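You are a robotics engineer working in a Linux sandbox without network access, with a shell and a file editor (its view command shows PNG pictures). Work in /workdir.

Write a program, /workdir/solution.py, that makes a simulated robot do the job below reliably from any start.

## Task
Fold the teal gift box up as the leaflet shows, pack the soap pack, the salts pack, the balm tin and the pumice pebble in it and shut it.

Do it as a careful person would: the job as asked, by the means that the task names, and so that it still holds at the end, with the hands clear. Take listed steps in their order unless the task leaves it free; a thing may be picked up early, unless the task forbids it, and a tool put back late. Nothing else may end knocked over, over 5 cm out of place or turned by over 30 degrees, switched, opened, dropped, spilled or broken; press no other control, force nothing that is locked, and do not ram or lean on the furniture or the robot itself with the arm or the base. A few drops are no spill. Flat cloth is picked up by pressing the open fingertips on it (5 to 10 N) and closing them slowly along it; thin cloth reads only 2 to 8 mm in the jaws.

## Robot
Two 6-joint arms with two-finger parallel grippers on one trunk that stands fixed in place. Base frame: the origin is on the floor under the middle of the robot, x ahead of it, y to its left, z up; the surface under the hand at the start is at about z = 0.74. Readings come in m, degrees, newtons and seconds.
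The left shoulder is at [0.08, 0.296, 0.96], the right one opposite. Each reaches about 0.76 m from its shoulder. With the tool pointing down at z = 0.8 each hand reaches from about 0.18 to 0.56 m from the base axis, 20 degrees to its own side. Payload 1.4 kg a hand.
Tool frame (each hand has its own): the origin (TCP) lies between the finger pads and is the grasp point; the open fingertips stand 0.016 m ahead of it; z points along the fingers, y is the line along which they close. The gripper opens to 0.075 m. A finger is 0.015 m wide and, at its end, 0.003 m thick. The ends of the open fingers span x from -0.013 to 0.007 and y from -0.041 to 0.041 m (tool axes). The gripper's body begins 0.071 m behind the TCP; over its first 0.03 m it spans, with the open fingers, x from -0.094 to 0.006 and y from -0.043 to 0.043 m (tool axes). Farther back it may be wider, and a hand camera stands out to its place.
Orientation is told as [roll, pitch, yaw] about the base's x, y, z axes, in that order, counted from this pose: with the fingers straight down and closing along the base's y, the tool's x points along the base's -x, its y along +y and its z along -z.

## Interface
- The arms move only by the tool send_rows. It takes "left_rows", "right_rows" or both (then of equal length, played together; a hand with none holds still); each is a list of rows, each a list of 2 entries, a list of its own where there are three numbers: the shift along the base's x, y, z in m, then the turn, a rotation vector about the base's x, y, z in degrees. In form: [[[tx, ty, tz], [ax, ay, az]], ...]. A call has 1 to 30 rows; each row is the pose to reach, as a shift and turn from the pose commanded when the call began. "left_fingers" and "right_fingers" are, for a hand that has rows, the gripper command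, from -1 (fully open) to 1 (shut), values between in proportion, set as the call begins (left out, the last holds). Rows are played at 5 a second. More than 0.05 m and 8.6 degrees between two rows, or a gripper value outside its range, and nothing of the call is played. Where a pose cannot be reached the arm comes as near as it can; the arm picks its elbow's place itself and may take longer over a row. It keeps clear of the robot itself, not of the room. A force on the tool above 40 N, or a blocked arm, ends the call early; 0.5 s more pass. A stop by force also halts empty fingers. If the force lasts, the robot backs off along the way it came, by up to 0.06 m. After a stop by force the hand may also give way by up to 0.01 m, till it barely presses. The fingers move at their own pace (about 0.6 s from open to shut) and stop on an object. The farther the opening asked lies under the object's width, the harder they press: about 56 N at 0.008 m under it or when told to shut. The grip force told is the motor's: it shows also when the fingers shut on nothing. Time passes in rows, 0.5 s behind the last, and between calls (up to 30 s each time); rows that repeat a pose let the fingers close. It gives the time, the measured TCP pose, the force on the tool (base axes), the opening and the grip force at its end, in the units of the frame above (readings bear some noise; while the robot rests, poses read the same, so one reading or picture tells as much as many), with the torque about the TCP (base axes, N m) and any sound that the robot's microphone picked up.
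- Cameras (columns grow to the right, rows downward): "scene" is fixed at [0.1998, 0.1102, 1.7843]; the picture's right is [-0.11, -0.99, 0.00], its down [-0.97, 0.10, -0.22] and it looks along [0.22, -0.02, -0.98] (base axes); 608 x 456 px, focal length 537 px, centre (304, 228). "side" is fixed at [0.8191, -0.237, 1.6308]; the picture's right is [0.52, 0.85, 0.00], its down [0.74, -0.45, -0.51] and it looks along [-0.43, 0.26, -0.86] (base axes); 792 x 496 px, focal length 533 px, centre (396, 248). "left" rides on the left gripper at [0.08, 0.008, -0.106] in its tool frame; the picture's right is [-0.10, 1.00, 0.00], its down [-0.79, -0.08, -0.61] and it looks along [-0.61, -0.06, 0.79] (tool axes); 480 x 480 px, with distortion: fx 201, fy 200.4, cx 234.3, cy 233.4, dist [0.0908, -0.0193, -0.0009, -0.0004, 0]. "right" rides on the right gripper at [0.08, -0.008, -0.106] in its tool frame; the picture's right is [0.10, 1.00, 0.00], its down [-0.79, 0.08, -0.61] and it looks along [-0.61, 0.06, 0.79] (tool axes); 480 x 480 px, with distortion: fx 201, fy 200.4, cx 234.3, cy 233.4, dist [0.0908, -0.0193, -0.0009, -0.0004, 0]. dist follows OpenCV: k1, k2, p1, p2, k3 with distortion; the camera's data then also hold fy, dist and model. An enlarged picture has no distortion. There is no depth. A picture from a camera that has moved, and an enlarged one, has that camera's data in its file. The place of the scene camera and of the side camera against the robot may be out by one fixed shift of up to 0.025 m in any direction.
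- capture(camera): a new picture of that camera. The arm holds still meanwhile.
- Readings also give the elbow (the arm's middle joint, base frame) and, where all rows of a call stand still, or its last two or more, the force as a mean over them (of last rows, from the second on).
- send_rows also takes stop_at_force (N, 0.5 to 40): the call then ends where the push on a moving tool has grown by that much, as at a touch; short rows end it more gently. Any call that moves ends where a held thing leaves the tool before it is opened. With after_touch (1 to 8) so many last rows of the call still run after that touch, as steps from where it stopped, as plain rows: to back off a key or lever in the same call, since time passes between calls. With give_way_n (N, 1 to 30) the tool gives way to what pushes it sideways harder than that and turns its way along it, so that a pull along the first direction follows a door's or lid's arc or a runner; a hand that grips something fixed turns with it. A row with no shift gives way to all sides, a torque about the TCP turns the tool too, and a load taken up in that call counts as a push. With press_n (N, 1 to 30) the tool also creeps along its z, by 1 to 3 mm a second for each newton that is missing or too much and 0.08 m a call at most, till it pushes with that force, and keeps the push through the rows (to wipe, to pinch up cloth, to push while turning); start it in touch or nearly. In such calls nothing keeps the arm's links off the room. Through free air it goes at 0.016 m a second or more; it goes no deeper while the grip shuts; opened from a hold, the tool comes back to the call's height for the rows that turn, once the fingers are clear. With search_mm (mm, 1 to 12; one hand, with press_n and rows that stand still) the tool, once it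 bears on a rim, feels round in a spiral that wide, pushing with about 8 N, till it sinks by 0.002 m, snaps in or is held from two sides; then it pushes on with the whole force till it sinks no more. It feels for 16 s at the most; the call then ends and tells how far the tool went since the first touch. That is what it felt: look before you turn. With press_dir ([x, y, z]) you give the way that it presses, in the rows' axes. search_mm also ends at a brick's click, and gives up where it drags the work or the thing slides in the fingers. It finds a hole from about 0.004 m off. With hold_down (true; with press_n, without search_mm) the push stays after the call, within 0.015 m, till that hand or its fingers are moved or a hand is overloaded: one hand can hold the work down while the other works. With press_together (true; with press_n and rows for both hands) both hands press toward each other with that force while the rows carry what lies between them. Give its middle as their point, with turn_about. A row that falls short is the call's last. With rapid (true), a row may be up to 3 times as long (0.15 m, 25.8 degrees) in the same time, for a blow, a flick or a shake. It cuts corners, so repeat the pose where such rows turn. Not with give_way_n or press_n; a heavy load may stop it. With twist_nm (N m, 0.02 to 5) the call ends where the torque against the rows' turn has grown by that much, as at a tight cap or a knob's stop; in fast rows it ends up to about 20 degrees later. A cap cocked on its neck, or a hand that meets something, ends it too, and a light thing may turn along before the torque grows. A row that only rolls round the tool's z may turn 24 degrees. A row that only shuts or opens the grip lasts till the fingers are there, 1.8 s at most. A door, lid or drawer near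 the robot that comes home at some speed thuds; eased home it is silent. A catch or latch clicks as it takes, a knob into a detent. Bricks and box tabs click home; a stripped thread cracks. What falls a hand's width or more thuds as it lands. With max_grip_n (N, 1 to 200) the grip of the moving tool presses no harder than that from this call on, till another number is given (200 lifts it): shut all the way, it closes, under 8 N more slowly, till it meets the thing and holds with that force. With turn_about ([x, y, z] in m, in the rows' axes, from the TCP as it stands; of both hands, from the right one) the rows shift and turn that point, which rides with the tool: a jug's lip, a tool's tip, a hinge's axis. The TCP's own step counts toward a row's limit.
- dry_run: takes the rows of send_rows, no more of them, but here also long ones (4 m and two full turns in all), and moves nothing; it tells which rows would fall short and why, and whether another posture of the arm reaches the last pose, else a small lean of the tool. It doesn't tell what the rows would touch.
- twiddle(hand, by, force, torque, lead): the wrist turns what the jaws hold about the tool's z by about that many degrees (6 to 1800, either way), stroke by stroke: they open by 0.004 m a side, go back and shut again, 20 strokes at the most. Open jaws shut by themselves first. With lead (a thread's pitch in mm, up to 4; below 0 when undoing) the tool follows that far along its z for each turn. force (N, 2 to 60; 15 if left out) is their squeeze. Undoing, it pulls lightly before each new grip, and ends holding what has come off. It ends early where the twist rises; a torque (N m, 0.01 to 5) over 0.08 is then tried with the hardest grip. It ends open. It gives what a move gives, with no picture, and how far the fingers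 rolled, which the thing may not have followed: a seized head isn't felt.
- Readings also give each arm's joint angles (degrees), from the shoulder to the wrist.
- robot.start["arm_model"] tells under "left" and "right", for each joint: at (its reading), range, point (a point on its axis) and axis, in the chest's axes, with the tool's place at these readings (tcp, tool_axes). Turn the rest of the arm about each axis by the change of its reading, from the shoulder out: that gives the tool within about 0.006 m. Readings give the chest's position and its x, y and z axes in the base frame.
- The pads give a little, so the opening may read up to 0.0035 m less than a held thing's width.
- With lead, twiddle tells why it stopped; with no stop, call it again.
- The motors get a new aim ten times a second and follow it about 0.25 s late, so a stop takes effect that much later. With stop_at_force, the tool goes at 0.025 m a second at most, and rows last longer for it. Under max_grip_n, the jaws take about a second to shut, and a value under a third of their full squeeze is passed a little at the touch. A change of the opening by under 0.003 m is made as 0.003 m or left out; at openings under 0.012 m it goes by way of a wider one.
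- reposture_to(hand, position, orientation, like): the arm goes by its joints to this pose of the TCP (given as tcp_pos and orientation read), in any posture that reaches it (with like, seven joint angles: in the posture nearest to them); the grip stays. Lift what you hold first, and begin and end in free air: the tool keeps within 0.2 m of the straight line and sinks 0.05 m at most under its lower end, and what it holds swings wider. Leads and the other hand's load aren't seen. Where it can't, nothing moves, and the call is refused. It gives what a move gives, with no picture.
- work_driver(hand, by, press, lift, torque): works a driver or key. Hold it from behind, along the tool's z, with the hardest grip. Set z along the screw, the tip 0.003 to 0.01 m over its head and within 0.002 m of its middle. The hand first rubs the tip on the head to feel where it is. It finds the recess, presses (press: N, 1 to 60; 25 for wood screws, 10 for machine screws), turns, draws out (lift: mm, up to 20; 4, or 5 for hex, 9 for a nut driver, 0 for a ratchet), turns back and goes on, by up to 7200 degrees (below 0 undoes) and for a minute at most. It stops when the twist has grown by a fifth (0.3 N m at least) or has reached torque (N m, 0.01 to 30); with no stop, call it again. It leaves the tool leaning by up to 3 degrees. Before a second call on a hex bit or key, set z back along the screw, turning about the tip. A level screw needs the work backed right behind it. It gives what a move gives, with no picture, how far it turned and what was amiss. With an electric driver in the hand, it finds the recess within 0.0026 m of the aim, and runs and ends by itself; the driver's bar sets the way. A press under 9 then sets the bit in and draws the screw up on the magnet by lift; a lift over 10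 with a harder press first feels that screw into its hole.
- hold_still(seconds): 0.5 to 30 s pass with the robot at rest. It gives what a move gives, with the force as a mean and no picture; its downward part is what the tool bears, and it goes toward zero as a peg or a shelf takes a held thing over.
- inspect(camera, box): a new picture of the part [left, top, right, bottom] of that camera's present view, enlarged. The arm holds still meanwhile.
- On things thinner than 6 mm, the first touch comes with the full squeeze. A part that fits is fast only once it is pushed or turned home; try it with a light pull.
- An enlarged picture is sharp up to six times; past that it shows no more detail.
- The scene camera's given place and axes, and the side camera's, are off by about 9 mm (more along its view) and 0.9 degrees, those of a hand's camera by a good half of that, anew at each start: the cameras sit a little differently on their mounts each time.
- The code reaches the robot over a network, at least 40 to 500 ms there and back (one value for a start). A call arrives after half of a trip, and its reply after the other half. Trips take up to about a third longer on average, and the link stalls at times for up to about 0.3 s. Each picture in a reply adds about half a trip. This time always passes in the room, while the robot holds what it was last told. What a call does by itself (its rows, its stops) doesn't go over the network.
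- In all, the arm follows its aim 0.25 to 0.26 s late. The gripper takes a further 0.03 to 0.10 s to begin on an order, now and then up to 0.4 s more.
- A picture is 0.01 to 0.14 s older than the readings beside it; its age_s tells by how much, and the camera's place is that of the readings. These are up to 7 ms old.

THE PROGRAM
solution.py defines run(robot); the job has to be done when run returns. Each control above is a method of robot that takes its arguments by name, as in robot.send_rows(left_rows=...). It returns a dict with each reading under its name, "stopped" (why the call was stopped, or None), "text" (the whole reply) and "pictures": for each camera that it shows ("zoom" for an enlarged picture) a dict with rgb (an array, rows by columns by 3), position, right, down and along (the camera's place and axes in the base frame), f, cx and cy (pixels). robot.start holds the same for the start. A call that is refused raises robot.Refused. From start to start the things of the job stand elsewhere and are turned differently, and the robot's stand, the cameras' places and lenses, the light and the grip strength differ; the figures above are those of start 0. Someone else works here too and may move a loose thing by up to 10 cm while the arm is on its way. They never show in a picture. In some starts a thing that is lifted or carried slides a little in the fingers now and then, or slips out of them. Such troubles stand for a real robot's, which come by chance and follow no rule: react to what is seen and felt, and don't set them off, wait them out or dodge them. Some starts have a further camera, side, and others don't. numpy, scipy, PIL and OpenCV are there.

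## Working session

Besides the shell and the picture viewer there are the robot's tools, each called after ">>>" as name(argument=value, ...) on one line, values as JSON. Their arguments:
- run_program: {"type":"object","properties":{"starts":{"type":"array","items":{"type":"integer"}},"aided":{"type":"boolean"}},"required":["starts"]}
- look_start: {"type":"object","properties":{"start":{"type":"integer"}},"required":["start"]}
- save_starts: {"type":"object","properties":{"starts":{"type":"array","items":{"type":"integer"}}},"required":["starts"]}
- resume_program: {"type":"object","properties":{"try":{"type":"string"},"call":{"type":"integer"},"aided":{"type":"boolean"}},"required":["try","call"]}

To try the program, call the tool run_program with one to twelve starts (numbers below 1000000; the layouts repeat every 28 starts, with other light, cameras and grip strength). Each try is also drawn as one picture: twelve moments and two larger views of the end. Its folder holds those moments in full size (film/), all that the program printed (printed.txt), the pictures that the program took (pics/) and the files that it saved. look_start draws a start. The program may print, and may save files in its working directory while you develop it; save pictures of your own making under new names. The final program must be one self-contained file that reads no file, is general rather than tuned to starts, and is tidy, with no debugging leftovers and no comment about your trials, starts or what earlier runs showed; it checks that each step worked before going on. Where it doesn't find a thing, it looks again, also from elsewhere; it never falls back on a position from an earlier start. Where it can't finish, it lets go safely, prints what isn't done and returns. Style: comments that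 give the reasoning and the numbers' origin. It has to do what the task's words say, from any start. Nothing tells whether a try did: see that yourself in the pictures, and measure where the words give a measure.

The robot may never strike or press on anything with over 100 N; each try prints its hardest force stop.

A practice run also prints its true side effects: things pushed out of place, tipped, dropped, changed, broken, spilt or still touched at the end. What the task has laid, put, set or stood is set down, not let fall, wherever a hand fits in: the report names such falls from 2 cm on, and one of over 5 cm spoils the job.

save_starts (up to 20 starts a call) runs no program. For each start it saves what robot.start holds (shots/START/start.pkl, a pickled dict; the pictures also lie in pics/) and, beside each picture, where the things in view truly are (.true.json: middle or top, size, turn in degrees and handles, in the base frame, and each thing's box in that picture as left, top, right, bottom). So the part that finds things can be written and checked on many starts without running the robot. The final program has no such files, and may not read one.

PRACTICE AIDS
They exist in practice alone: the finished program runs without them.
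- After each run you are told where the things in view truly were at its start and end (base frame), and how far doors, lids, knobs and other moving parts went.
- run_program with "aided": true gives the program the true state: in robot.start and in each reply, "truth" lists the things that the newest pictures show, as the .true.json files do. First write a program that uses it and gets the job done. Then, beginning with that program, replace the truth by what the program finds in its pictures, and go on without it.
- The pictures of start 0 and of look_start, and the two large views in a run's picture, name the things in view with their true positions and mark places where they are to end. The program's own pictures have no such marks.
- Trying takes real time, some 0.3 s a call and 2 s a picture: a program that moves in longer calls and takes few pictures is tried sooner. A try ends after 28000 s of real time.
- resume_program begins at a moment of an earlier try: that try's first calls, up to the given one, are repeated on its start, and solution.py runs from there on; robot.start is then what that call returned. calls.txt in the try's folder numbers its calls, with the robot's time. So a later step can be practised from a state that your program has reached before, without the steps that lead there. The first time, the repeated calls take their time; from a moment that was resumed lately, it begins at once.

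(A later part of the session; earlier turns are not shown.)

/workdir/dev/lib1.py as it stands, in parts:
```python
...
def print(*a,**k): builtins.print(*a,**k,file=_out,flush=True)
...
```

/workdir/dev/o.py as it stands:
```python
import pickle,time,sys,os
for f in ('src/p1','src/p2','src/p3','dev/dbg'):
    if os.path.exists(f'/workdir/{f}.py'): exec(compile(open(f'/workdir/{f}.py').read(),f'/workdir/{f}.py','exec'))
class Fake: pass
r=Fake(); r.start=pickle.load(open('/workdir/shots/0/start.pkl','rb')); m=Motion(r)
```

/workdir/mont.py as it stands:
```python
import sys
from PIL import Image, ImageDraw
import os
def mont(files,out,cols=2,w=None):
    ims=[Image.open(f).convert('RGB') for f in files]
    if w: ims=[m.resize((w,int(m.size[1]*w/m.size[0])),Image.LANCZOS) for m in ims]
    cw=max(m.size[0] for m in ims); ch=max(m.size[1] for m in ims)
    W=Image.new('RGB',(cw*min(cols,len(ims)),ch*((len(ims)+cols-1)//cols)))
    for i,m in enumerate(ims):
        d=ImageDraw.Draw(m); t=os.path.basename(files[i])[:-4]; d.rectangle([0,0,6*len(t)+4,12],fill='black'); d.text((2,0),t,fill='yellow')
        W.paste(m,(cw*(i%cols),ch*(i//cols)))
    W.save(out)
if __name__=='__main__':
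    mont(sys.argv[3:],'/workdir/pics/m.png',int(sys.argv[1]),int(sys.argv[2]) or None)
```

```bash
cd /workdir && sed -n 420,820p src/p3.py
```

```text
            if flap.angle >= flap.steep:
                return
            soft = flap.angle > 17  # a crease that has been bent well past its limit
            angles = self.stroke(flap, 12 if soft else (15 if flap.dip else 20) + 2 * (attempt % 3))
            if not self.look(flap.arm, 5, [shapes(flap.name, angles)]):
                self.hover(flap)
        raise GiveUp(f"the {flap.name} does not come up from the table")

    def start_flap(self, name):
        if self.box[name] < Flap.STEEP:
            flap = self.suit(lambda box: self.plan_flap(name, box), 51, name)
            self.park(self.motion.other(flap.arm))
            self.pry(flap)

    def seize(self, flap):
        """Get a flap upright between the pads. They close loosely at first, so that they can still slide up it."""
        arm = flap.arm
        for _ in range(3):
            self.pry(flap)
            inside = (OPEN - flap.length * cos(flap.angle)) / 2
            self.go(arm, flap.straddle(0, OPEN, inside=inside, above=flap.length + 10),
                    flap.straddle(0, OPEN, inside=inside, above=15),
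                    flap.straddle(0, OPEN, inside=inside, above=2, pace=0.2), width=OPEN)
            self.go(arm, flap.straddle(0, 14, inside=2, above=5, pace=0.15), width=14, wait=3)
            tip(flap, "up")  #D
            if self.clamp(arm, flap.by_faces(90, pace=0.2)):
                tip(flap, "grasp")  #D
                return
            tip(flap, "NO grasp")  #D
            flap.steep = min(flap.angle + 4, 32)
            self.let_go(flap, range(0, int(flap.steep), 3))
        raise GiveUp(f"the {flap.name} slips out of the jaws")

    def let_go(self, flap, angles=range(36, 64, 3), *moved):
        self.go(flap.arm, raised(flap.arm.pose, 0), width=OPEN, wait=1)
        self.go(flap.arm, raised(flap.by_faces(90), 45))
        ears = [shapes(name, range(-40, 5, 4)) for name in CREASES if PANELS[name].parent == flap.name]
        there = self.look(flap.arm, 8, [*moved, shapes(flap.name, angles), *ears])
        note("free B%s" % berr())  #D
        return there

    def fold_flap(self, name, most, least):
        """Fold a flap well past upright, so that it springs back to about there."""
        self.start_flap(name)
        for _ in range(3):
            flap = self.suit(lambda box: self.plan_fold(name, box, most), most - 7, name)
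            self.park(self.motion.other(flap.arm))
            self.seize(flap)
            # Past 135 degrees a side's ears meet the walls and must bend back, which takes some pressing.
            self.go(flap.arm, *[flap.by_faces(angle, np.interp(angle, (130, 145), (2, 12 if "side" in name else 3)), 0.15)
                                for angle in np.linspace(90, 90 + flap.last, 10)], wait=2)
            if most > 130:
                self.dwell()
            tip(flap, "over")  #D
            self.go(flap.arm, *[flap.by_faces(angle) for angle in np.linspace(90 + flap.last, 90, 5)])
            self.let_go(flap, (90 + flap.last) * np.linspace(0.42, 0.62, 11))
            if flap.angle > least:
                return flap
        raise GiveUp(f"the {name} does not stay up")

    def flatten(self, name, most):
        """Fold a flap nearly flat, farther than a hand can turn it: the inner tip pins the card just beyond the
        flap's reach, and the outer tip closes over it, rising only as it nears the crease."""
        self.fold_flap(name, 124, 54)
        flap = self.suit(lambda box: self.plan_flap(name, box), 42, name)
        arm, inside = flap.arm, flap.length + 2
        self.park(self.motion.other(arm))
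        for extra in (0, 3, 6):
            self.hover(flap)
            start = flap.straddle(6, OPEN, 12, inside)
            self.go(arm, raised(start, 55), *landing(start), width=OPEN)
            left = max(180 - most - extra, 3)
            for width, rock in ((56, 18), (40, 28), (inside * sin(left) / sin(left + 22), 22)):
                self.go(arm, flap.straddle(rock, width, 12, inside), width=width, squeeze=20, wait=3)
                tip(flap, "flat")  #D
            self.dwell()
            self.go(arm, raised(arm.goal, 0), raised(arm.goal, 65, 0.4))
            self.go(arm, arm.goal, width=OPEN)
            self.look(arm, 5, [shapes(name, range(50, 130, 3))])
            note("flattened B%s" % berr())  #D
            if flap.angle > 0.58 * most - 8:
                return
        if flap.angle < 80:
            raise GiveUp(f"the {name} does not stay folded")

    # --------------------------------------------------------------------------------------------- ears

    def plan_hold(self, arm, box, work, spots, rocks):
        """Where to press on the box, clear of the poses in which the other hand will work: (room, spot, axes)."""
        other = self.motion.other(arm)
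        others = np.vstack([other.balls(other.solve(pose), 40) for pose in work])
        others, obstacles, plans = others[others[:, 3] > 10], self.obstacles(box), []
        for spot, yaw, lean, rock in itertools.product(spots, range(0, 360, 30), (0, -12, 15, 28), rocks):
            axes = turn(EX * rock) @ turn(heading(yaw + 90) * lean) @ tool_axes(-EZ, heading(yaw))
            pose = box.pose(vec(*spot, CARD + 1), axes)
            room = min(self.room(arm, pressing(pose, 12), 0, obstacles, others), 25)
            if room > 0:
                room = min(room, arm.comfort([raised(pose, 60)]))
            plans.append((room - 0.05 * abs(lean), vec(*spot, CARD + 1), axes))
        return max(plans, key=lambda plan: plan[0])

    def hold(self, arm, work, spots, rocks=(0,), press=12):
        """Pin the box to the table with a hand's closed fingertips."""
        room, spot, axes = self.plan_hold(arm, self.box, work, spots, rocks)
        note("hold %s %s z%s x%s %.0f" % (arm.name, spot[:2], axes[:, 2], axes[:, 0], room), room < 5 or VERBOSE)  #D
        self.park(self.motion.other(arm))
        self.approach(arm, lambda: raised(self.box.pose(spot, axes), 50), 0)
        arm.pin = pressing(self.box.pose(spot, axes), press)
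        self.go(arm, *landing(arm.pin))

    def ear_pose(self, box, name, angle, facing, lean, upright=True):
        """An ear between the pads, from above, with its side so far short of upright that it clears the floor."""
        panel = PANELS[name]
        up = PANELS[panel.parent].out
        held = box.copy({panel.parent: 88 if "far" in name else 85, name: angle})
        grip = panel.crease + up * 6 + panel.out * (37 + 7 * facing)  # the pads must not reach over the hinge
        pose = held.on(name, grip, turn(EZ * lean) @ tool_axes(-up, panel.out * facing))
        return pose if upright else pose._replace(p=box.on(name, grip, DOWN).p)

    def plan_ear(self, name, box, most):
        """The arm and grip with which the wrist can roll an ear farthest."""
        plans, obstacles = [], self.obstacles(box, [name]) - [0, 0, 0, 8]  # the fingers may brush the side
        nearer = self.left if "front" in name else self.right
        for arm, facing, lean in itertools.product(self.arms, (1, -1), (0, 15, -15, 30, -30)):
            def free(angle, above=0):
                pose = self.ear_pose(box, name, angle, facing, lean, not above)
                return self.room(arm, raised(pose, above), CARD, obstacles) > 1 and arm.solve(pose)[2] > 38

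            top = max(itertools.takewhile(free, np.linspace(box[name], most, 16) if free(box[name], 35) else []), default=0)
            plans.append((top + 3 * (arm is nearer) - abs(lean) / 3, (top, arm, facing, lean)))
        return max(plans, key=lambda plan: plan[0])

    def turn_ear(self, name, most):
        """Fold an ear in and over to the given angle, from which it springs back to a little over half of it."""
        reached, side = 0, PANELS[name].parent
        for _ in range(5):
            top, arm, *grip = self.suit(lambda box: self.plan_ear(name, box, most), min(reached + 90, most - 9), name)
            helper, first = self.motion.other(arm), self.box[name]
            note("ear %s %s %s top %.0f" % (name, arm.name, grip, top))  #D
            G["top"] = top  #D

            def poses(*ends):
                return [self.ear_pose(self.box, name, angle, *grip) for angle in np.linspace(*ends, 2 + int(np.ptp(ends) / 11))]

            def over(height, pace=0.7):
                return raised(self.ear_pose(self.box, name, self.box[name], *grip, False), height, pace)

            stiff = first < 15  # till its crease has given, the ear would turn the whole box along
            if stiff:
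                spots = itertools.product((-60, 0, 60), (115, 170) if helper is self.left else (-220, -275))
                self.hold(helper, poses(first, 40)[::2], spots)
            else:
                self.park(helper)
            self.approach(arm, lambda: over(35), 44)
            self.go(arm, over(25), over(0, 0.25))
            gripped = self.clamp(arm, poses(self.box[name], top)[0])
            where(arm, "grip")  #D
            if stiff and gripped:
                first = 40
                self.go(arm, *poses(self.box[name], first))
                self.park(helper)
            if gripped:
                self.go(arm, *poses(first, top), wait=2)
                if top > most - 14:
                    self.dwell()
                where(arm, "over")  #D
                self.go(arm, *poses(top, 0.6 * top + 5))
            self.go(arm, raised(arm.pose, 0), width=30, wait=1)
            self.go(arm, raised(arm.goal, 45))
            angles = top * np.linspace(0.35, 0.63, 12) if gripped else range(-32, 100, 4)
            self.look(arm, 8, [shapes(name, angles), shapes(side, range(74, 96, 3))])
            note("ear B%s" % berr())  #D
            if self.box[name] > 0.55 * top - 12:
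                reached = top
            if reached > most - 14:
                return
        raise GiveUp(f"the {name} does not stay folded in")

    # -------------------------------------------------------------------------------------------- front

    def roll_front(self):
        arm = self.left
        self.fold_flap("inner wall", 150, 66)
        flap = Flap(self.box, "inner wall", arm, -15, -1, 0)
        spots, rocks = list(itertools.product((-20, 0, 20), (-20, 0, 15))), (25, 35, 45)

        def lifted(angle, push=0.0, box=self.box):
            pose = flap.by_faces(90 - 0.7 * angle, box=box.copy({"front wall": angle}), pace=0.3)
            return pose._replace(load=np.r_[box.axes @ flap.ray(angle + 90) * push, 0, 0, 0])

        def thumb(y, z, width, rock=0.0, push=0.0, press=0.0, torque=0.0, box=self.box):
            tip = vec(-5, y, z)
            return box.pose(tip - flap.ray(rock) * width / 2, flap.axes(rock), vec(0, -push, -press), tip, EX * torque, 0.3)

        def plan(box):
            work = [lifted(0, 0, box), lifted(75, 0, box), thumb(93, 20, 34, box=box), thumb(93, 30, OPEN, -40, box=box)]
            return min(arm.comfort(work), self.plan_hold(self.right, box, work, spots, rocks)[0]), work

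        self.hold(self.right, self.suit(plan, 8, "front wall"), spots, rocks, 22)
        where(self.right, "holder")  #D
        self.seize(flap)
        self.go(arm, *[lifted(angle, 5 if angle < 20 else 3) for angle in np.linspace(0, 80, 9)], wait=10)
        where(arm, "front up"); where(self.right, "holder")  #D
        self.go(arm, lifted(55), lifted(30))
        self.go(arm, raised(arm.pose, 0), width=OPEN, wait=1)
        self.go(arm, raised(arm.goal, 45), thumb(165, 100, OPEN, -20), thumb(165, 65, OPEN, -40))
        self.look(arm, 5, [[{"front wall": a, "inner wall": b} for a in range(15, 60, 5) for b in range(45, 100, 7)]])
        arm.trim()
        where(arm, "rest")  #D
        self.go(arm, thumb(165, 14, OPEN, -40), thumb(130, 14, OPEN, -40), thumb(115, 22, OPEN, -40, 2),
                thumb(103, 27, OPEN, -40, 4), thumb(93, 28, OPEN, -40, 6), wait=2)
        where(arm, "A"); snap((0, 70, 30), 300)  #D
        self.go(arm, thumb(93, 28, 38, -40, 6), thumb(93, 28, 38, -25, 5, 2), width=38, wait=1)
        where(arm, "B")  #D
        self.go(arm, thumb(93, 26, 28, -15, 5, 3), thumb(93, 24, 28, 0, 4, 4), width=28, wait=1)
        where(arm, "C")  #D
        self.go(arm, thumb(93, 15, 17, 0, 2, 6), width=17, wait=2)
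        where(arm, "D"); snap((0, 70, 30), 300)  #D
        for sq, pr, rk in ((50, 8, 0), (25, 20, 0), (24, 28, 0), (35, 20, 8), (36, 20, 16), (50, 20, 0)):
            self.go(arm, thumb(93 + 0.3 * rk, 15, 10 + 0.6 * rk, rk, 1, pr, rk / 16), width=0, squeeze=sq, wait=6)
            where(arm, "sq %d %d %d" % (sq, pr, rk))  #D
        snap((0, 70, 30), 300)  #D
        self.go(arm, raised(arm.pose, 0))
        self.go(arm, raised(arm.goal, 0), width=40, wait=1)
        self.go(arm, raised(arm.goal, 80))
        where(arm, "r5"); snap((0, 70, 30), 300)  #D

    # ---------------------------------------------------------------------------------------------- lid

    def lift_lid(self, top, rock):
        """Swing back wall and lid up as one by the lid flap, while the left hand pins the box, and lower them again:
        the wall can't stay up before the lid is shut."""
        def way(box):
            return [flap.by_faces(90 + (rock - top) * part, box=box.copy({"back wall": top * part, "lid": 0}))
                    for part in np.linspace(0, 1, 12)]

        def plan(box):
            work = way(box)[::-5]
            return min(self.right.comfort(work), self.plan_hold(self.left, box, work, spots, rocks)[0]), work

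        self.start_flap("lid flap")
        flap = Flap(self.box, "lid flap", self.right, 30, 1, 28)  # only a leaning wrist gets that high
        spots, rocks = list(itertools.product((-30, 0, 30), (-20, 0))), (0, -15, -30)
        self.hold(self.left, self.suit(plan, 2, "lid"), spots, rocks)
        self.seize(flap)
        self.go(self.right, *way(self.box), wait=5)
        where(self.right, "lifted"); snap((0, -100, 80), 500)  #D
        self.go(self.right, *way(self.box)[::-1], wait=2)
        self.let_go(flap, range(10, 64, 3), shapes("back wall", range(0, 40, 2)))
        self.release(self.left)

    def shut(self):
        arm = self.right

        def axes(box, lean):
            return box.axes @ turn(EX * lean) @ tool_axes(-EZ, -EX)

        def ramp(angle, box=self.box):
            """The lid's end lies on the back of the leaning fingers, 25 mm from their tips."""
            end = box.copy({"back wall": angle, "lid": 0}).on("lid", vec(0, -314, 0), DOWN).p
            lean = np.interp(angle, (20, 90), (55, 42))
            return Pose(end + axes(box, lean) @ vec(0, -8, 25), axes(box, lean), pace=0.45)

        def touch(wall, lid, along, lean, box=self.box):
            """The fingertips on the lid's outside, so far from its crease."""
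            tips = box.copy({"back wall": wall, "lid": lid}).on("lid", vec(0, -139.5 - along, -1), DOWN).p
            return Pose(tips, axes(box, lean), pace=0.25)

        def wall(above, box=self.box):
            return box.pose(vec(0, 88, 30 + above), tool_axes(-EZ, -EX), pace=0.3)

        def plan(box):
            work = [ramp(6, box), ramp(60, box), ramp(90, box), touch(90, 28, 150, 35, box), touch(90, 90, 160, 15, box)]
            return min(arm.comfort(work), self.left.comfort([wall(0, box), wall(50, box)])), None

        self.suit(plan, 3, "lid")
        self.park(arm)
        self.approach(self.left, lambda: wall(45), 36)
        self.go(self.left, wall(25), wall(0))
        self.go(self.left, wall(0), width=0, squeeze=30, wait=3)
        self.go(self.left, pressing(wall(0), 5))
        where(self.left, "pinched")  #D
        behind = self.box.axes @ vec(0, -35, 0)
        self.approach(arm, lambda: Pose(ramp(6).p + behind + EZ * 60, ramp(6).R), 0)
        self.go(arm, ramp(6)._replace(p=ramp(6).p + behind + EZ, pace=0.3), *map(ramp, range(6, 91, 7)))
        where(arm, "up"); snap((0, -50, 80), 500)  #D
        self.go(arm, *[touch(90, lid, 150, 42 - lid / 4) for lid in (7, 14, 21, 28)])
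        where(arm, "broken"); snap((0, -50, 80), 500)  #D
        self.go(self.left, wall(0))
        self.go(self.left, wall(0), width=30, wait=1)
        self.go(self.left, wall(35), wall(35)._replace(p=wall(35).p - 2 * behind, pace=0.7))
        self.park(self.left)
        self.go(arm, touch(90, 28, 85, 35), *[touch(96, lid, 85, 42 - lid / 4) for lid in range(28, 62, 8)])
        where(arm, "wings"); snap((0, 0, 50), 400)  #D
        self.go(arm, *[touch(96, lid, 85, 42 - lid / 4) for lid in (66, 74, 82)])
        where(arm, "flap"); snap((0, 0, 50), 400)  #D
        self.go(arm, touch(90, 90, 160, 15), pressing(touch(90, 90, 160, 15), 20), wait=3)
        where(arm, "home"); snap((0, 0, 50), 400)  #D
        self.stand_clear()
        self.dwell()
        where(arm, "end"); snap((0, 0, 50), 400)  #D

    # ------------------------------------------------------------------------------------------ packing

    def grip(self, place, yaw, lean):
        """A thing between the pads, with the fingertips 5 mm above what it lies on."""
        axes = turn(EZ * yaw) @ turn(EY * lean) @ tool_axes(-EZ, EX)
        return Pose(place + EZ * 12 + axes @ vec(4, 0, 7), axes)

    def plan_pack(self, name, thing, arms):
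        """Which arm takes a thing across its width, and which way round it sets it down: (room, plan)."""
        plans, spot = [], self.box.to_base(vec(*SPOTS[name], CARD))
        obstacles = self.obstacles(self.box, [name])
        turns = range(0, 360, 30 if name == "balm tin" else 180)
        for arm, lean in itertools.product(arms, (0, 15, 30, 42)):
            def best(place, yaws, width):
                rooms = [min(self.room(arm, self.grip(place, yaw, lean), width, obstacles) + 5,
                             arm.comfort([raised(self.grip(place, yaw, lean), 75)])) for yaw in yaws]
                return max(rooms), yaws[np.argmax(rooms)]

            here, take = best(thing.place, [thing.yaw + each for each in turns], OPEN)
            there, put = best(spot, [self.box.numbers[2] + each for each in (0, 180)], THINGS[name][1] + 10)
            plans.append((min(here, there, 8) - 0.1 * lean - 0.002 * norm(thing.place - arm.base), (arm, lean, take, put)))
        return max(plans, key=lambda plan: plan[0])

    def pick(self, name, thing):
        """Take a thing, after finding it again from above: it may have been moved. Gives the plan, or None."""
        arms = self.arms
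        for _ in range(4):
            arm, lean, yaw, put = self.plan_pack(name, thing, arms)[1]
            arms = [arm]
            self.travel(arm, raised(self.grip(thing.place, yaw, lean), 85))
            view = self.sight.take(arm.name)
            arm.trim()
            self.sight.update([view])
            before, thing = thing, find_things(view, thing.place[:2], (150, 150), 1.5, thing.place[2] > TABLE).get(name)
            keep([view], self); seen({name: thing} if thing else {})  #D
            if thing is None:
                return None
            if name != "balm tin":
                yaw += (thing.yaw - before.yaw + 90) % 180 - 90
            pose = self.grip(thing.place, yaw, lean)
            if norm(thing.place - before.place) < 25:
                self.go(arm, raised(pose, 60), raised(pose, 25, 0.4), raised(pose, 0, 0.2))
                self.go(arm, pose, width=0, squeeze=GENTLE, wait=6)
                where(arm, "took")  #D
                return arm, lean, put
        return None

    def pack(self, name, thing):
        """Move a thing to its spot in the box, as low as what lies between allows. False if it didn't get there."""
        def held():
            return abs(arm.width - THINGS[name][1]) < 9

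        plan = self.pick(name, thing)
        if plan is None:
            return False
        arm, lean, yaw = plan
        put = self.grip(self.box.to_base(vec(*SPOTS[name], CARD)), yaw, lean)
        obstacles, start = self.obstacles(self.box, [name]), arm.goal
        poses = []
        for part in np.linspace(0, 1, 16):
            axes = arm.chain(arm.solve(start) * (1 - part) + arm.solve(put) * part)[0].R  # the way round that the wrist can go
            place = start.p + (put.p - start.p) * part
            near = obstacles[norm(obstacles[:, :2] - place[:2]) < 85]
            top = max((near[:, 2] + near[:, 3]).max(initial=0), TABLE)
            poses.append(Pose(vec(*place[:2], top + 18), self.grip(place, atan2(axes[1, 0], axes[0, 0]), lean).R))
        done = held() and self.go(arm, *poses, wait=1) and held()
        where(arm, "brought")  #D
        if done:
            self.look(None, 2)
            put = self.grip(self.box.to_base(vec(*SPOTS[name], CARD)), yaw, lean)
            self.go(arm, raised(put, 52, 0.3), raised(put, 15, 0.3), raised(put, -2, 0.12), wait=1)
            done = held()
            where(arm, "put")  #D
        self.go(arm, raised(arm.pose, 0), width=min(max(arm.width, THINGS[name][1]) + 10, OPEN), wait=2)
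        self.go(arm, raised(arm.goal, 30, 0.3), raised(arm.goal, 60))
        return done

    def pack_all(self):
        packed = set()
        for _ in range(12):
            self.survey()
            packed -= set(self.things)
            if len(packed) == len(THINGS):
                return
            if not self.things:
                break
            name = max(self.things, key=lambda name: self.plan_pack(name, self.things[name], self.arms)[0])
            note("pack %s %s" % (name, self.plan_pack(name, self.things[name], self.arms)[0]))  #D
            if self.pack(name, self.things[name]):
                packed.add(name)
                G.setdefault("packed", set()).add(name)  #D
        raise GiveUp("not packed: " + ", ".join(sorted(set(THINGS) - packed)))
```

```bash
cd /workdir && cat dev/dbg.py dev/main.py dev/f.py dev/rep.py; ls runs | tail -20; ls start0/pics
```

```text
VERBOSE=False
np.set_printoptions(precision=1,suppress=True,linewidth=200)
def truebox(r):
    T={t['name']:t for t in r.get('truth') or []}; b=T.get('teal gift box')
    an={k[14:].replace('left','far').replace('right','near').replace('lid wing','wing'):t['now'] for k,t in T.items() if 'now' in t}
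    return (vec(b['centre'][0]*1000,b['centre'][1]*1000,b['yaw']%360-180) if b else None),an
def overlay(v,box):
    im=v.rgb.astype('u1').copy(); im[v.free==0]=im[v.free==0]*[1,.8,.8]+[0,0,30]
    for p in v.edges(box)[2]: cv2.circle(im,tuple(p.round().astype(int).tolist()),1,(255,0,0),-1)
    return im[...,::-1]
import sys,builtins,pickle,base64,traceback,os
G={'out':None,'n':0,'last':None,'an':{},'tb':None,'T':{}}
def log(*a):
    if G['out'] is None: G['out']=open('out.txt','w')
    builtins.print(*a,file=G['out'],flush=True)
AB={n:''.join(w[0] for w in n.split()) for n in CREASES}; AB['far wing']='fW'; AB['near wing']='nW'
def angs(box=None):
    box=box or G['job'].box
    return ' '.join('%s%s/%.0f'%(AB[n],'%.0f'%G['an'][n] if n in G['an'] else '?',box[n]) for n in CREASES if (abs(G['an'].get(n,0))>2 or abs(box[n])>3) and G.setdefault('pr',{}).get(n)!=(k:=(round(G['an'].get(n,0)/3),round(box[n]/3))) and not G['pr'].update({n:k}))
def note(s,on=True):
    if on and G['last']: log(G['n'],s,angs())
def tip(f,tag):
    a=f.arm; P=a.pose; b=f.box; y=P.R[:,1]@b.axes; y*=np.sign(y@f.out); I=b.from_base(P.p)-y*a.width/2-f.crease-[0,0,1.5]
    note('%s w%.0f g%.0f t%.0f I(%.0f %.0f)%s'%(tag,a.width,G['last'][a.name+'_gripper_force'],np.degrees(np.arcsin(y[2])),I@f.out,I[2],' B%s'%berr() if tag=='free' else ''))
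def where(a,tag):
    b=G['job'].box; note('%s %s p%s e%s w%.1f g%.0f F%s B%s'%(tag,a.name[0],b.from_base(a.pose.p).round().astype(int),((a.pose.p-a.goal.p)@b.axes).round().astype(int),a.width,G['last'][a.name+'_gripper_force'],(vec(*G['last'][a.name+'_contact_force'])@b.axes).round().astype(int),None if G['tb'] is None else (G['tb']-b.numbers[:3]).round().astype(int)))
def keep(vs,job): cv2.imwrite('v%03d.jpg'%G['n'],np.hstack([cv2.resize(o:=overlay(v,job.box),(o.shape[1]*480//o.shape[0],480),interpolation=cv2.INTER_AREA) for v in vs]))
def berr(): return None if G['tb'] is None else (G['tb']-G['job'].box.numbers[:3]).round().astype(int)
def seen(f): note('things '+' '.join('%s%s'%(n[:2],(np.r_[t.place[:2]-vec(*G['T'][n]['centre'][:2])*1000,(t.yaw-G['T'][n]['yaw']+90)%180-90] if n in G['T'] else np.r_[t.place[:2],t.yaw]).round().astype(int)) for n,t in f.items()))
def snap(p=(0,0,25),size=400,cam=None):
    cams=G['cams']; cam=cam or ('side' if 'side' in cams else 'scene'); c=cams[cam]; d=G['job'].box.to_base(vec(*p))/1000-c['position']; z=d@c['along']
    u=d@c['right']/z*c['f']+c['cx']; v=d@c['down']/z*c['f']+c['cy']; k=size/2000/z*c['f']
    try: cv2.imwrite('s%03d.jpg'%G['n'],G['spy'].inspect(camera=cam,box=[int(b) for b in (max(0,u-k),max(0,v-k*.7),min(2*c['cx'],u+k),min(2*c['cy'],v+k*.7))])['pictures']['zoom']['rgb'][...,::-1])
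    except Exception as e: log('snap',e)
def track_log(tracks):
    with open('track.txt','a') as f:
        for a in tracks: builtins.print([x.name for x in traceback.extract_stack() if x.name not in('go','move','play','track_log')][-1],G['n'],a.side,abs(a.load).sum(),*np.r_[a.aim,a.command-a.aim,a.joints-a.aim,a.sense].round(2),file=f)
class Spy:
    def __init__(s,r): s._r=r; s.start=r.start; s.Refused=r.Refused
    def __getattr__(s,k):
        if k.startswith('_'): raise AttributeError(k)
        def g(**kw):
            G['n']+=1; r=getattr(s._r,k)(**kw)
            if r.get('truth'):
                tb,an=truebox(r); G['an']=an; G['tb']=tb; G['T'].update({t['name']:t for t in r['truth']})
            if k=='send_rows':
                G['last']=r
                for l in r['text'].split('\n'):
                    if not l.startswith(('left_','right_','chest','clock','truth','stops so')) and 'joints allow' not in l: log('  >>',G['n'],l.replace('(the readings are from after the stop)','').replace('; the commanded pose is now the measured one','').replace('approached as far as the arm can','').replace('the force on the tool passed its limit at','').replace('stopped in ','').replace(' hand)',')').replace('the held thing left the tool','lost').replace('the arm would meet','').replace('the arm was ','')[:110])
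            return r
        return g
def mark(name):
    j=G['job']; S=j.sight
    d=dict(n=G['n'],cams=G['cams'],state=S.state,cov=S.cov,mounts=S.mounts,tm=S.told_mounts,bent=S.bent,arms=[{k:v for k,v in a.__dict__.items() if k not in('offset','shift','pin')} for a in j.arms],job={k:v for k,v in j.__dict__.items() if k not in('motion','left','right','arms','sight','box')},last={k:v for k,v in G['last'].items() if k not in('truth','text','pictures')})
    d['job']['things']={n:tuple(t) for n,t in j.things.items()}
    pickle.dump(d,open(f'mark_{name}.pkl','wb')); log('MARK',name,G['n'],'T%.0f'%G['last']['clock'])
def restore(d,spy):
    spy.start=dict(d['last'],pictures={k:dict(c,rgb=np.zeros(c['shape'],'u1')) for k,c in d['cams'].items()}); j=G['job']=Job(spy); S=j.sight
    S.state[:]=d['state']; S.cov=d['cov']; S.mounts=d['mounts']; S.told_mounts=d.get('tm'); S.bent=d.get('bent',set()); j.__dict__.update(d['job']); G.update(n=d['n'],cams=d['cams'],last=d['last'])
    j.things={n:Sighting(*t) for n,t in j.things.items()}
    for a,x in zip(j.arms,d['arms']): a.__dict__.update(x)
    return j
def run(robot):
    spy=G['spy']=Spy(robot)
    if 'STATE' in globals(): j=restore(pickle.loads(base64.b64decode(STATE)),spy)
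    else:
        j=G['job']=Job(spy); G['last']=robot.start; G['cams']={n:dict({k:v for k,v in c.items() if k!='rgb'},shape=c['rgb'].shape) for n,c in robot.start['pictures'].items()}
    try: main(j)
    except Exception: log(traceback.format_exc()[-500:] if sys.exc_info()[0]!=GiveUp else 'GIVEUP %s'%sys.exc_info()[1])
def main(j):
    steps=dict(a=lambda:(j.find_blank(),j.survey()),b=lambda:j.fold_flap('far side',150,80),c=lambda:j.fold_flap('near side',150,80),
      d=lambda:[j.turn_ear(e+' front ear',146) for e in('far','near')],e=lambda:[j.turn_ear(e+' back ear',157) for e in('far','near')],f=lambda:j.start_flap('inner wall'),g=j.roll_front,
      h=lambda:j.lift_lid(88,0),i=lambda:j.flatten('far wing',166),j=lambda:j.flatten('near wing',166),k=lambda:j.flatten('lid flap',174),l=j.pack_all,m=j.shut)
    for k,f in steps.items():
        if getattr(j,'done','')<k<=LAST: f(); j.done=k; mark(k)
LAST='z'
# offline kinematic run: python3 dev/f.py START...   (no physics, no pictures)
exec(open('/workdir/dev/o.py').read()); exec(open('/workdir/dev/main.py').read())
import json
def log(*a): print(*a)
VERBOSE=V='-v' in sys.argv
def note(s,on=True):
    if on and (V or s.startswith(('route','hold'))): print('  ',s)
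tip=where=snap=mark=keep=seen=lambda *a,**k:None
def play(self,tracks,width=None,squeeze=200,wait=0):
    for a,t in tracks.items():
        sl=min(a.slack(q) for q,_ in t); cl=min(a.clearance(q+a.wound(q,l),a.width,self.other(a).present_balls()) for q,l in t[::2])
        if sl<-1 or cl<-3: print('   !!',[f.name+':%d'%f.lineno for f in traceback.extract_stack() if f.name not in('go','move','play','main','<module>')],'slack %.0f clear %.0f'%(sl,cl))
        a.joints=a.aim=a.command=t[-1][0]; a.squeeze=50; a.load=t[-1][1]
        if width is not None: a.width=max(width,48 if squeeze==GENTLE and width==0 else 2.5)
    G['t']+=(len(t)+wait)/5+.8; return True
Motion.play=play
def look(self,arm,slid=0,moved=()):
    who=traceback.extract_stack()[-2].name; up=sys._getframe(2).f_locals
    for sh in moved:
        for n in sh[0]:
            self.box[n]={'pry':30,'let_go':4 if n=='back wall' else .56*up.get('most',85),'turn_ear':.56*G.get('top',0) if 'ear' in n else 84,'flatten':98}.get(who,sh[len(sh)//2][n])
    return True
Job.dwell=lambda s:None; Sight.take=lambda *a:None; Sight.update=lambda *a:None
def find_things(*a): return G['job'].things
_r=Job.roll_front
def rf(s):
    _r(s)
    for n in('front wall','wall top','inner wall','far side','near side','far front ear','near front ear'): s.box[n]=90
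Job.roll_front=rf
_c=Job.carry
def carry(s,p): G['cs']=G.get('cs','')+' %s%s'%(sys._getframe(1).f_locals.get('what'),tuple(p)); _c(s,p)
Job.carry=carry; Job.look=look; Job.bite=lambda s,f,p:(f.dip,0)
for s in [int(a) for a in sys.argv[1:] if a.isdigit()]:
    r.start=pickle.load(open(f'shots/{s}/start.pkl','rb')); j=G['job']=Job(r); T={}; G['t']=0; G['packed']=set(); G['cs']=''
    for cam in('scene','side','left','right'):
        for k in (s,s+28):
            if os.path.exists(f:=f'shots/{k}/pics/000_{cam}.true.json'): T.update({t['name']:t for t in json.load(open(f))['things']})
    def fb():
        j.park(*j.arms); j.box.numbers[:3]=truebox({'truth':T.values()})[0]; j.back=j.box.numbers[0]+215; j.edge={0:202,1:213,5:257,6:270,7:255,13:205,14:267,15:319,22:258,25:309}.get(s,j.box.numbers[0]-185-s%4*15)
    def sv(): j.stand_clear(); j.things={n:Sighting(0,vec(*T[n]['centre'][:2],.74)*1000,T[n]['yaw']) for n in THINGS if n in T and n not in G['packed']}
    j.find_blank=fb; j.survey=sv
    try: main(j); print(s,'ok',j.edge,j.box.numbers[:3],'T%.0f'%G['t'],G.pop('cs',''))
    except GiveUp as e: print(s,'GIVEUP',e,j.edge,j.box.numbers[:3])
class F:
    def __init__(s,p): s.p='/workdir/src/%s.py'%p; s.s=open(s.p).read()
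    def __call__(s,a,b):
        assert s.s.count(a)==1,(s.s.count(a),a)
        s.s=s.s.replace(a,b); open(s.p,'w').write(s.s)
    def between(s,a,b,new):
        i=s.s.index(a); k=s.s.index(b,i) if b else len(s.s); s.s=s.s[:i]+new+s.s[k:]; open(s.p,'w').write(s.s)
050_start15
050_start16
050_start2
051_start0
052_start0
053_start0
053_start16
053_start22
053_start5
054_start0
054_start16
054_start22
054_start5
055_start0
056_start0
057_start0
058_start0
059_start0
060_start0
061_start0
000_left.json
000_left.png
000_right.json
000_right.png
000_scene.json
000_scene.png
000_side.json
000_side.png
```

```bash
cd /workdir && for r in 055 061; do echo == $r; tr -s ' ' < runs/${r}_start0/out.txt; ls runs/${r}_start0/*.jpg; done; cat shots/0/pics/000_scene.true.json | python3 -c "
import json,sys
for t in json.load(sys.stdin)['things']: print(t)" | cut -c1-330
```

```text
== 055
255 holder r p[-20 -27 0] e[ 0 -7 -4] w0.0 g43 F[ 3 7 15] B[ 6 -1 0] wt2/0 iw?/27 lf?/51 fs87/88 ffe86/87 fbe94/94 ns84/84 nfe86/92 nbe92/90
255 flap inner wall left c[-15. 146.5] f[-1. -0.] lean 0 0..40 
260 up w12 g10 t1 I(9 26) wt12/0 iw48/27 nfe86/91
262 grasp w3 g12 t-0 I(-1 34) wt16/0 iw69/27
263 front up l p[-17 94 83] e[-2 12 5] w2.9 g11 F[10 6 0] B[ 5 -2 0] fw66/0 wt8/0 iw38/27
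263 holder r p[-21 -29 0] e[ 0 -7 -4] w0.0 g43 F[ 1 2 16] B[ 5 -2 0] 
269 rest l p[-10 177 111] e[-5 4 0] w44.4 g0 F[-13 -6 -2] B[ 5 -2 0] fw36/40 wt5/0 iw35/36
270 swept l p[-8 98 78] e[-3 12 4] w44.2 g0 F[13 5 2] B[ 5 -2 0] fw77/40 wt11/0 iw54/36
272 r0 l p[-9 89 51] e[-4 7 5] w44.4 g0 F[0 1 6] B[ 5 -2 0] wt16/0 iw94/36
273 r1 l p[-9 73 35] e[-4 -5 3] w30.5 g0 F[0 1 6] B[ 5 -2 0] fw90/40 iw114/36 ffe90/87 nfe90/90
274 r2 l p[-10 81 33] e[-5 -3 8] w19.7 g11 F[-7 -3 12] B[ 5 -2 0] wt16/0 iw128/36 ns86/85
276 r3 l p[-10 86 33] e[-5 -2 11] w12.0 g41 F[-9 -5 11] B[ 5 -2 0] wt36/0 iw127/36
277 r4 l p[-10 87 29] e[-5 -1 9] w8.4 g56 F[-3 -3 20] B[ 5 -2 0] wt53/0 iw124/36
281 r5 l p[-10 91 96] e[ 0 4 -3] w40.3 g0 F[-1 -1 -2] B[ 5 -2 0] fw52/40 wt28/0 iw72/36 ffe87/87 nfe86/90
MARK g 282 T701
runs/055_start0/s270.jpg
runs/055_start0/s274.jpg
runs/055_start0/s277.jpg
runs/055_start0/s281.jpg
runs/055_start0/v254.jpg
runs/055_start0/v258.jpg
runs/055_start0/v269.jpg
== 061
250 flap inner wall left c[ 0. 146.5] f[-1. -0.] lean 0 0..60 iw?/27 lf?/51 fs?/88 ffe?/87 fbe?/93 ns?/86 nfe?/92 nbe?/91
255 up w14 g0 t1 I(-2 19) wt2/0 iw23/27 fs87/88 ffe86/87 fbe94/93 ns84/86 nfe86/91 nbe92/91
256 weak 50 l p[ 2 145 36] e[ 2 -1 12] w0.0 g0 F[ 3 2 -3] B[ 4 -3 0] 
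257 weak 200 l p[ 2 145 36] e[ 2 -1 12] w0.0 g0 F[ 3 2 -4] B[ 4 -3 0] 
258 weak 45 l p[ 2 145 36] e[ 2 -1 12] w0.0 g0 F[ 2 2 -3] B[ 4 -3 0] 
259 weak 200 l p[ 2 145 37] e[ 2 -2 12] w0.0 g0 F[ 2 2 -3] B[ 4 -3 0] 
259 NO grasp w0 g0 t0 I(-2 34) 
263 free B[ 5 -3 0] iw23/25 ns84/85
263 flap inner wall left c[ 0. 146.5] f[-1. -0.] lean 0 0..60 
267 down w71 g0 t-1 I(-19 0) ns84/86
268 pinch -1.5 slid 2 w56 g5 t-1 I(-17 -0) 
 >> 269 row 15 (left): lost
269 rock w28 g2 t51 I(-7 17) wt13/0 iw71/25 ffe110/87
275 up w12 g2 t-2 I(-4 3) iw62/40 fs91/91 ffe86/87
276 grasp w2 g47 t-2 I(-8 9) fw5/0 wt14/0 iw68/40
278 over w2 g47 t60 I(-24 22) fw27/0 iw108/40 fs92/91 ffe94/87
283 free B[ 5 -2 0] fw13/0 wt5/0 iw64/86 fs91/92 ffe87/87 ns84/85 nfe86/88
284 flap lid flap right c[ 0. -312.6] f[-1. 0.] lean 0 0..40 lf50/52 fs?/92 ffe?/87 fbe?/93 nbe?/91
289 up w12 g2 t0 I(1 5) iw?/80 lf72/51 fs91/93 fbe93/93 nbe92/90
290 grasp w2 g56 t0 I(1 20) l3/-0 lf86/51 nfe86/87
292 carried [416.9 83. -7.7] to [406 85 -6] B[ 4 -3 0] iw64/80 lf86/86 nfe?/87
294 carried [406.4 84.2 -5.9] to [406 85 -6] B[ 4 -2 0] iw64/79 ns84/86 nbe92/92
298 free B[ 4 -2 0] lf51/52
302 holder r p[-21 -27 1] e[-1 -7 -3] w0.0 g42 F[ 3 2 16] B[ 4 -1 0] lf?/52 ffe86/87 fbe93/95 ns84/85 nfe86/87 nbe92/91
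302 flap inner wall left c[-15. 146.5] f[-1. -0.] lean 0 0..40 
307 up w15 g0 t-0 I(-1 6) fw5/0 lf?/53
308 grasp w2 g56 t-1 I(-4 17) fw16/0 iw66/79
309 front up l p[-18 96 64] e[ -3 4 -12] w2.2 g56 F[-11 8 -5] B[ 4 -3 0] fw80/0 wt2/0 iw30/79 ffe89/87 nfe88/87
309 holder r p[-21 -29 2] e[-1 -8 -2] w0.0 g42 F[ 2 2 18] B[ 4 -3 0] 
314 rest l p[ -4 144 88] e[0 0 0] w74.4 g0 F[-9 -3 1] B[ 5 -3 0] fw42/43 iw50/51 lf?/52 fs89/90 ffe87/87 nbe92/92
315 A l p[-3 59 57] e[ 2 -6 5] w74.9 g2 F[ 8 8 -2] B[ 5 -3 0] fw90/43 ffe90/87 nfe90/88
317 B l p[-1 70 46] e[ 4 -6 10] w46.3 g48 F[3 6 1] B[ 4 -17 -1] fw63/43 wt-3/0 iw98/51 ffe87/87 nfe86/88
318 C l p[-1 69 35] e[ 4 -10 11] w46.1 g46 F[-7 5 10] B[ 4 -17 -1] fw68/43 wt5/0 iw110/51 ns86/84 nfe88/88
319 D l p[-1 75 33] e[ 4 -10 18] w46.1 g46 F[ 1 -1 17] B[ 4 -17 -1] fw66/43 iw112/51 nfe87/88
321 sq 50 8 0 l p[ 0 77 33] e[ 5 -11 18] w46.1 g46 F[ 2 -3 18] B[ 4 -17 -1] fw64/43 iw114/51 ns89/84
322 sq 25 20 0 l p[ 0 77 29] e[ 5 -11 14] w45.8 g21 F[-1 -1 26] B[ 4 -17 -1] 
323 sq 24 28 0 l p[-5 77 23] e[ 0 -11 8] w45.8 g21 F[-1 -1 33] B[ 4 -17 -1] 
324 sq 35 20 8 l p[-2 71 29] e[ 3 -17 15] w45.6 g33 F[-4 4 28] B[ 4 -17 -1] fw70/43 fs92/90 ffe102/87 ns92/84 nfe102/88
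325 sq 36 20 16 l p[-1 79 23] e[ 4 -9 11] w45.4 g30 F[-6 -1 26] B[ 4 -17 -1] nfe98/88
326 sq 50 20 0 l p[ 0 86 21] e[ 5 -2 6] w45.1 g44 F[ 2 -1 19] B[ 4 -17 -1] fw52/43 iw116/51 fs91/90 ffe88/87 ns91/84 nfe88/88
330 r5 l p[ 1 74 77] e[ 1 -13 -24] w45.4 g35 F[ 0 -4 -14] B[ 7 -10 -2] fw62/43 wt4/0 iw92/51 bw12/0 ns86/84
MARK g 331 T803
runs/061_start0/s315.jpg
runs/061_start0/s319.jpg
runs/061_start0/s326.jpg
runs/061_start0/s330.jpg
runs/061_start0/v253.jpg
runs/061_start0/v263.jpg
runs/061_start0/v266.jpg
runs/061_start0/v273.jpg
runs/061_start0/v283.jpg
runs/061_start0/v287.jpg
runs/061_start0/v292.jpg
runs/061_start0/v294.jpg
runs/061_start0/v298.jpg
runs/061_start0/v301.jpg
runs/061_start0/v305.jpg
runs/061_start0/v314.jpg
{'name': 'teal gift box', 'centre': [0.386, 0.062, 0.741], 'size': [0.203, 0.183, 0.003], 'yaw': -159.0, 'tilt': 0, 'foot_top_z': [0.74, 0.743], 'box': [251, 181, 382, 315]}
{'name': 'soap pack', 'centre': [0.326, 0.433, 0.751], 'size': [0.075, 0.05, 0.022], 'yaw': -120.0, 'tilt': 0, 'foot_top_z': [0.74, 0.762], 'box': [99, 275, 118, 303]}
{'name': 'teal gift box inside', 'top': [0.387, 0.061, 0.743], 'size': [0.176, 0.146], 'yaw': -159.0}
{'name': 'salts pack', 'centre': [0.531, -0.302, 0.751], 'size': [0.07, 0.046, 0.022], 'yaw': -141.0, 'tilt': 0, 'foot_top_z': [0.74, 0.762], 'box': [468, 136, 512, 166]}
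{'name': 'balm tin', 'centre': [0.316, -0.292, 0.75], 'size': [0.052, 0.052, 0.021], 'yaw': 1.0, 'tilt': 0, 'foot_top_z': [0.74, 0.761], 'box': [489, 251, 519, 277]}
{'name': 'pumice pebble', 'centre': [0.446, 0.416, 0.751], 'size': [0.074, 0.044, 0.022], 'yaw': 67.0, 'tilt': 0, 'foot_top_z': [0.74, 0.762], 'box': [112, 220, 127, 243]}
{'name': 'teal gift box inner wall', 'centre': [0.325, 0.221, 0.741], 'handles': [[0.319, 0.235, 0.741]], 'moves': 'turns', 'axis': [0.93, 0.36, 0.0], 'pivot': [0.333, 0.199, 0.741], 'now': 0.0, 'shut_open': [90.0, 0.0], 'box': [216, 238, 270, 336]}
{'name': 'teal gift box right back ear', 'centre': [0.311, -0.091, 0.741], 'handles': [[0.322, -0.108, 0.741]], 'moves': 'turns', 'axis': [-0.93, -0.36, 0.0], 'pivot': [0.3, -0.066, 0.741], 'now': 0.0, 'shut_open': [90.0, 0.0], 'box': [381, 264, 414, 293]}
{'name': 'teal gift box wall top', 'centre': [0.335, 0.196, 0.741], 'moves': 'turns', 'axis': [0.93, 0.36, 0.0], 'pivot': [0.336, 0.192, 0.741], 'now': -0.0, 'shut_open': [90.0, 0.0], 'box': [244, 265, 273, 327]}
{'name': 'teal gift box front wall', 'centre': [0.344, 0.17, 0.741], 'moves': 'turns', 'axis': [0.93, 0.36, 0.0], 'pivot': [0.353, 0.148, 0.741], 'now': -0.0, 'shut_open': [90.0, 0.0], 'box': [243, 222, 297, 327]}
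{'name': 'teal gift box right lid wing', 'centre': [0.361, -0.194, 0.741], 'handles': [[0.352, -0.209, 0.741]], 'moves': 'turns', 'axis': [-0.36, 0.93, 0.0], 'pivot': [0.377, -0.184, 0.741], 'now': 0.0, 'shut_open': [90.0, 0.0], 'box': [411, 252, 452, 265]}
{'name': 'teal gift box back wall', 'centre': [0.428, -0.046, 0.741], 'moves': 'turns', 'axis': [-0.93, -0.36, 0.0], 'pivot': [0.419, -0.023, 0.741], 'now': -0.0, 'shut_open': [90.0, 0.0], 'box': [334, 171, 398, 271]}
{'name': 'teal gift box right side', 'centre': [0.269, 0.017, 0.741], 'moves': 'turns', 'axis': [-0.36, 0.93, 0.0], 'pivot': [0.291, 0.026, 0.741], 'now': 0.0, 'shut_open': [90.0, 0.0], 'box': [298, 272, 393, 337]}
{'name': 'teal gift box left front ear', 'centre': [0.461, 0.217, 0.741], 'handles': [[0.444, 0.235, 0.741]], 'moves': 'turns', 'axis': [0.93, 0.36, 0.0], 'pivot': [0.472, 0.19, 0.741], 'now': -0.0, 'shut_open': [90.0, 0.0], 'box': [238, 201, 251, 224]}
{'name': 'teal gift box right front ear', 'centre': [0.227, 0.126, 0.741], 'handles': [[0.223, 0.149, 0.741]], 'moves': 'turns', 'axis': [0.93, 0.36, 0.0], 'pivot': [0.237, 0.099, 0.741], 'now': -0.0, 'shut_open': [90.0, 0.0], 'box': [271, 316, 309, 346]}
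{'name': 'teal gift box lid', 'centre': [0.468, -0.149, 0.741], 'moves': 'turns', 'axis': [-0.93, -0.36, 0.0], 'pivot': [0.436, -0.068, 0.741], 'now': 0.0, 'shut_open': [90.0, 0.0], 'box': [356, 136, 433, 254]}
```

```bash
cd /workdir && python3 mont.py 2 1400 runs/055_start0/s274.jpg runs/055_start0/s277.jpg runs/061_start0/s315.jpg runs/055_start0/s281.jpg
```

```text
(no output)
```

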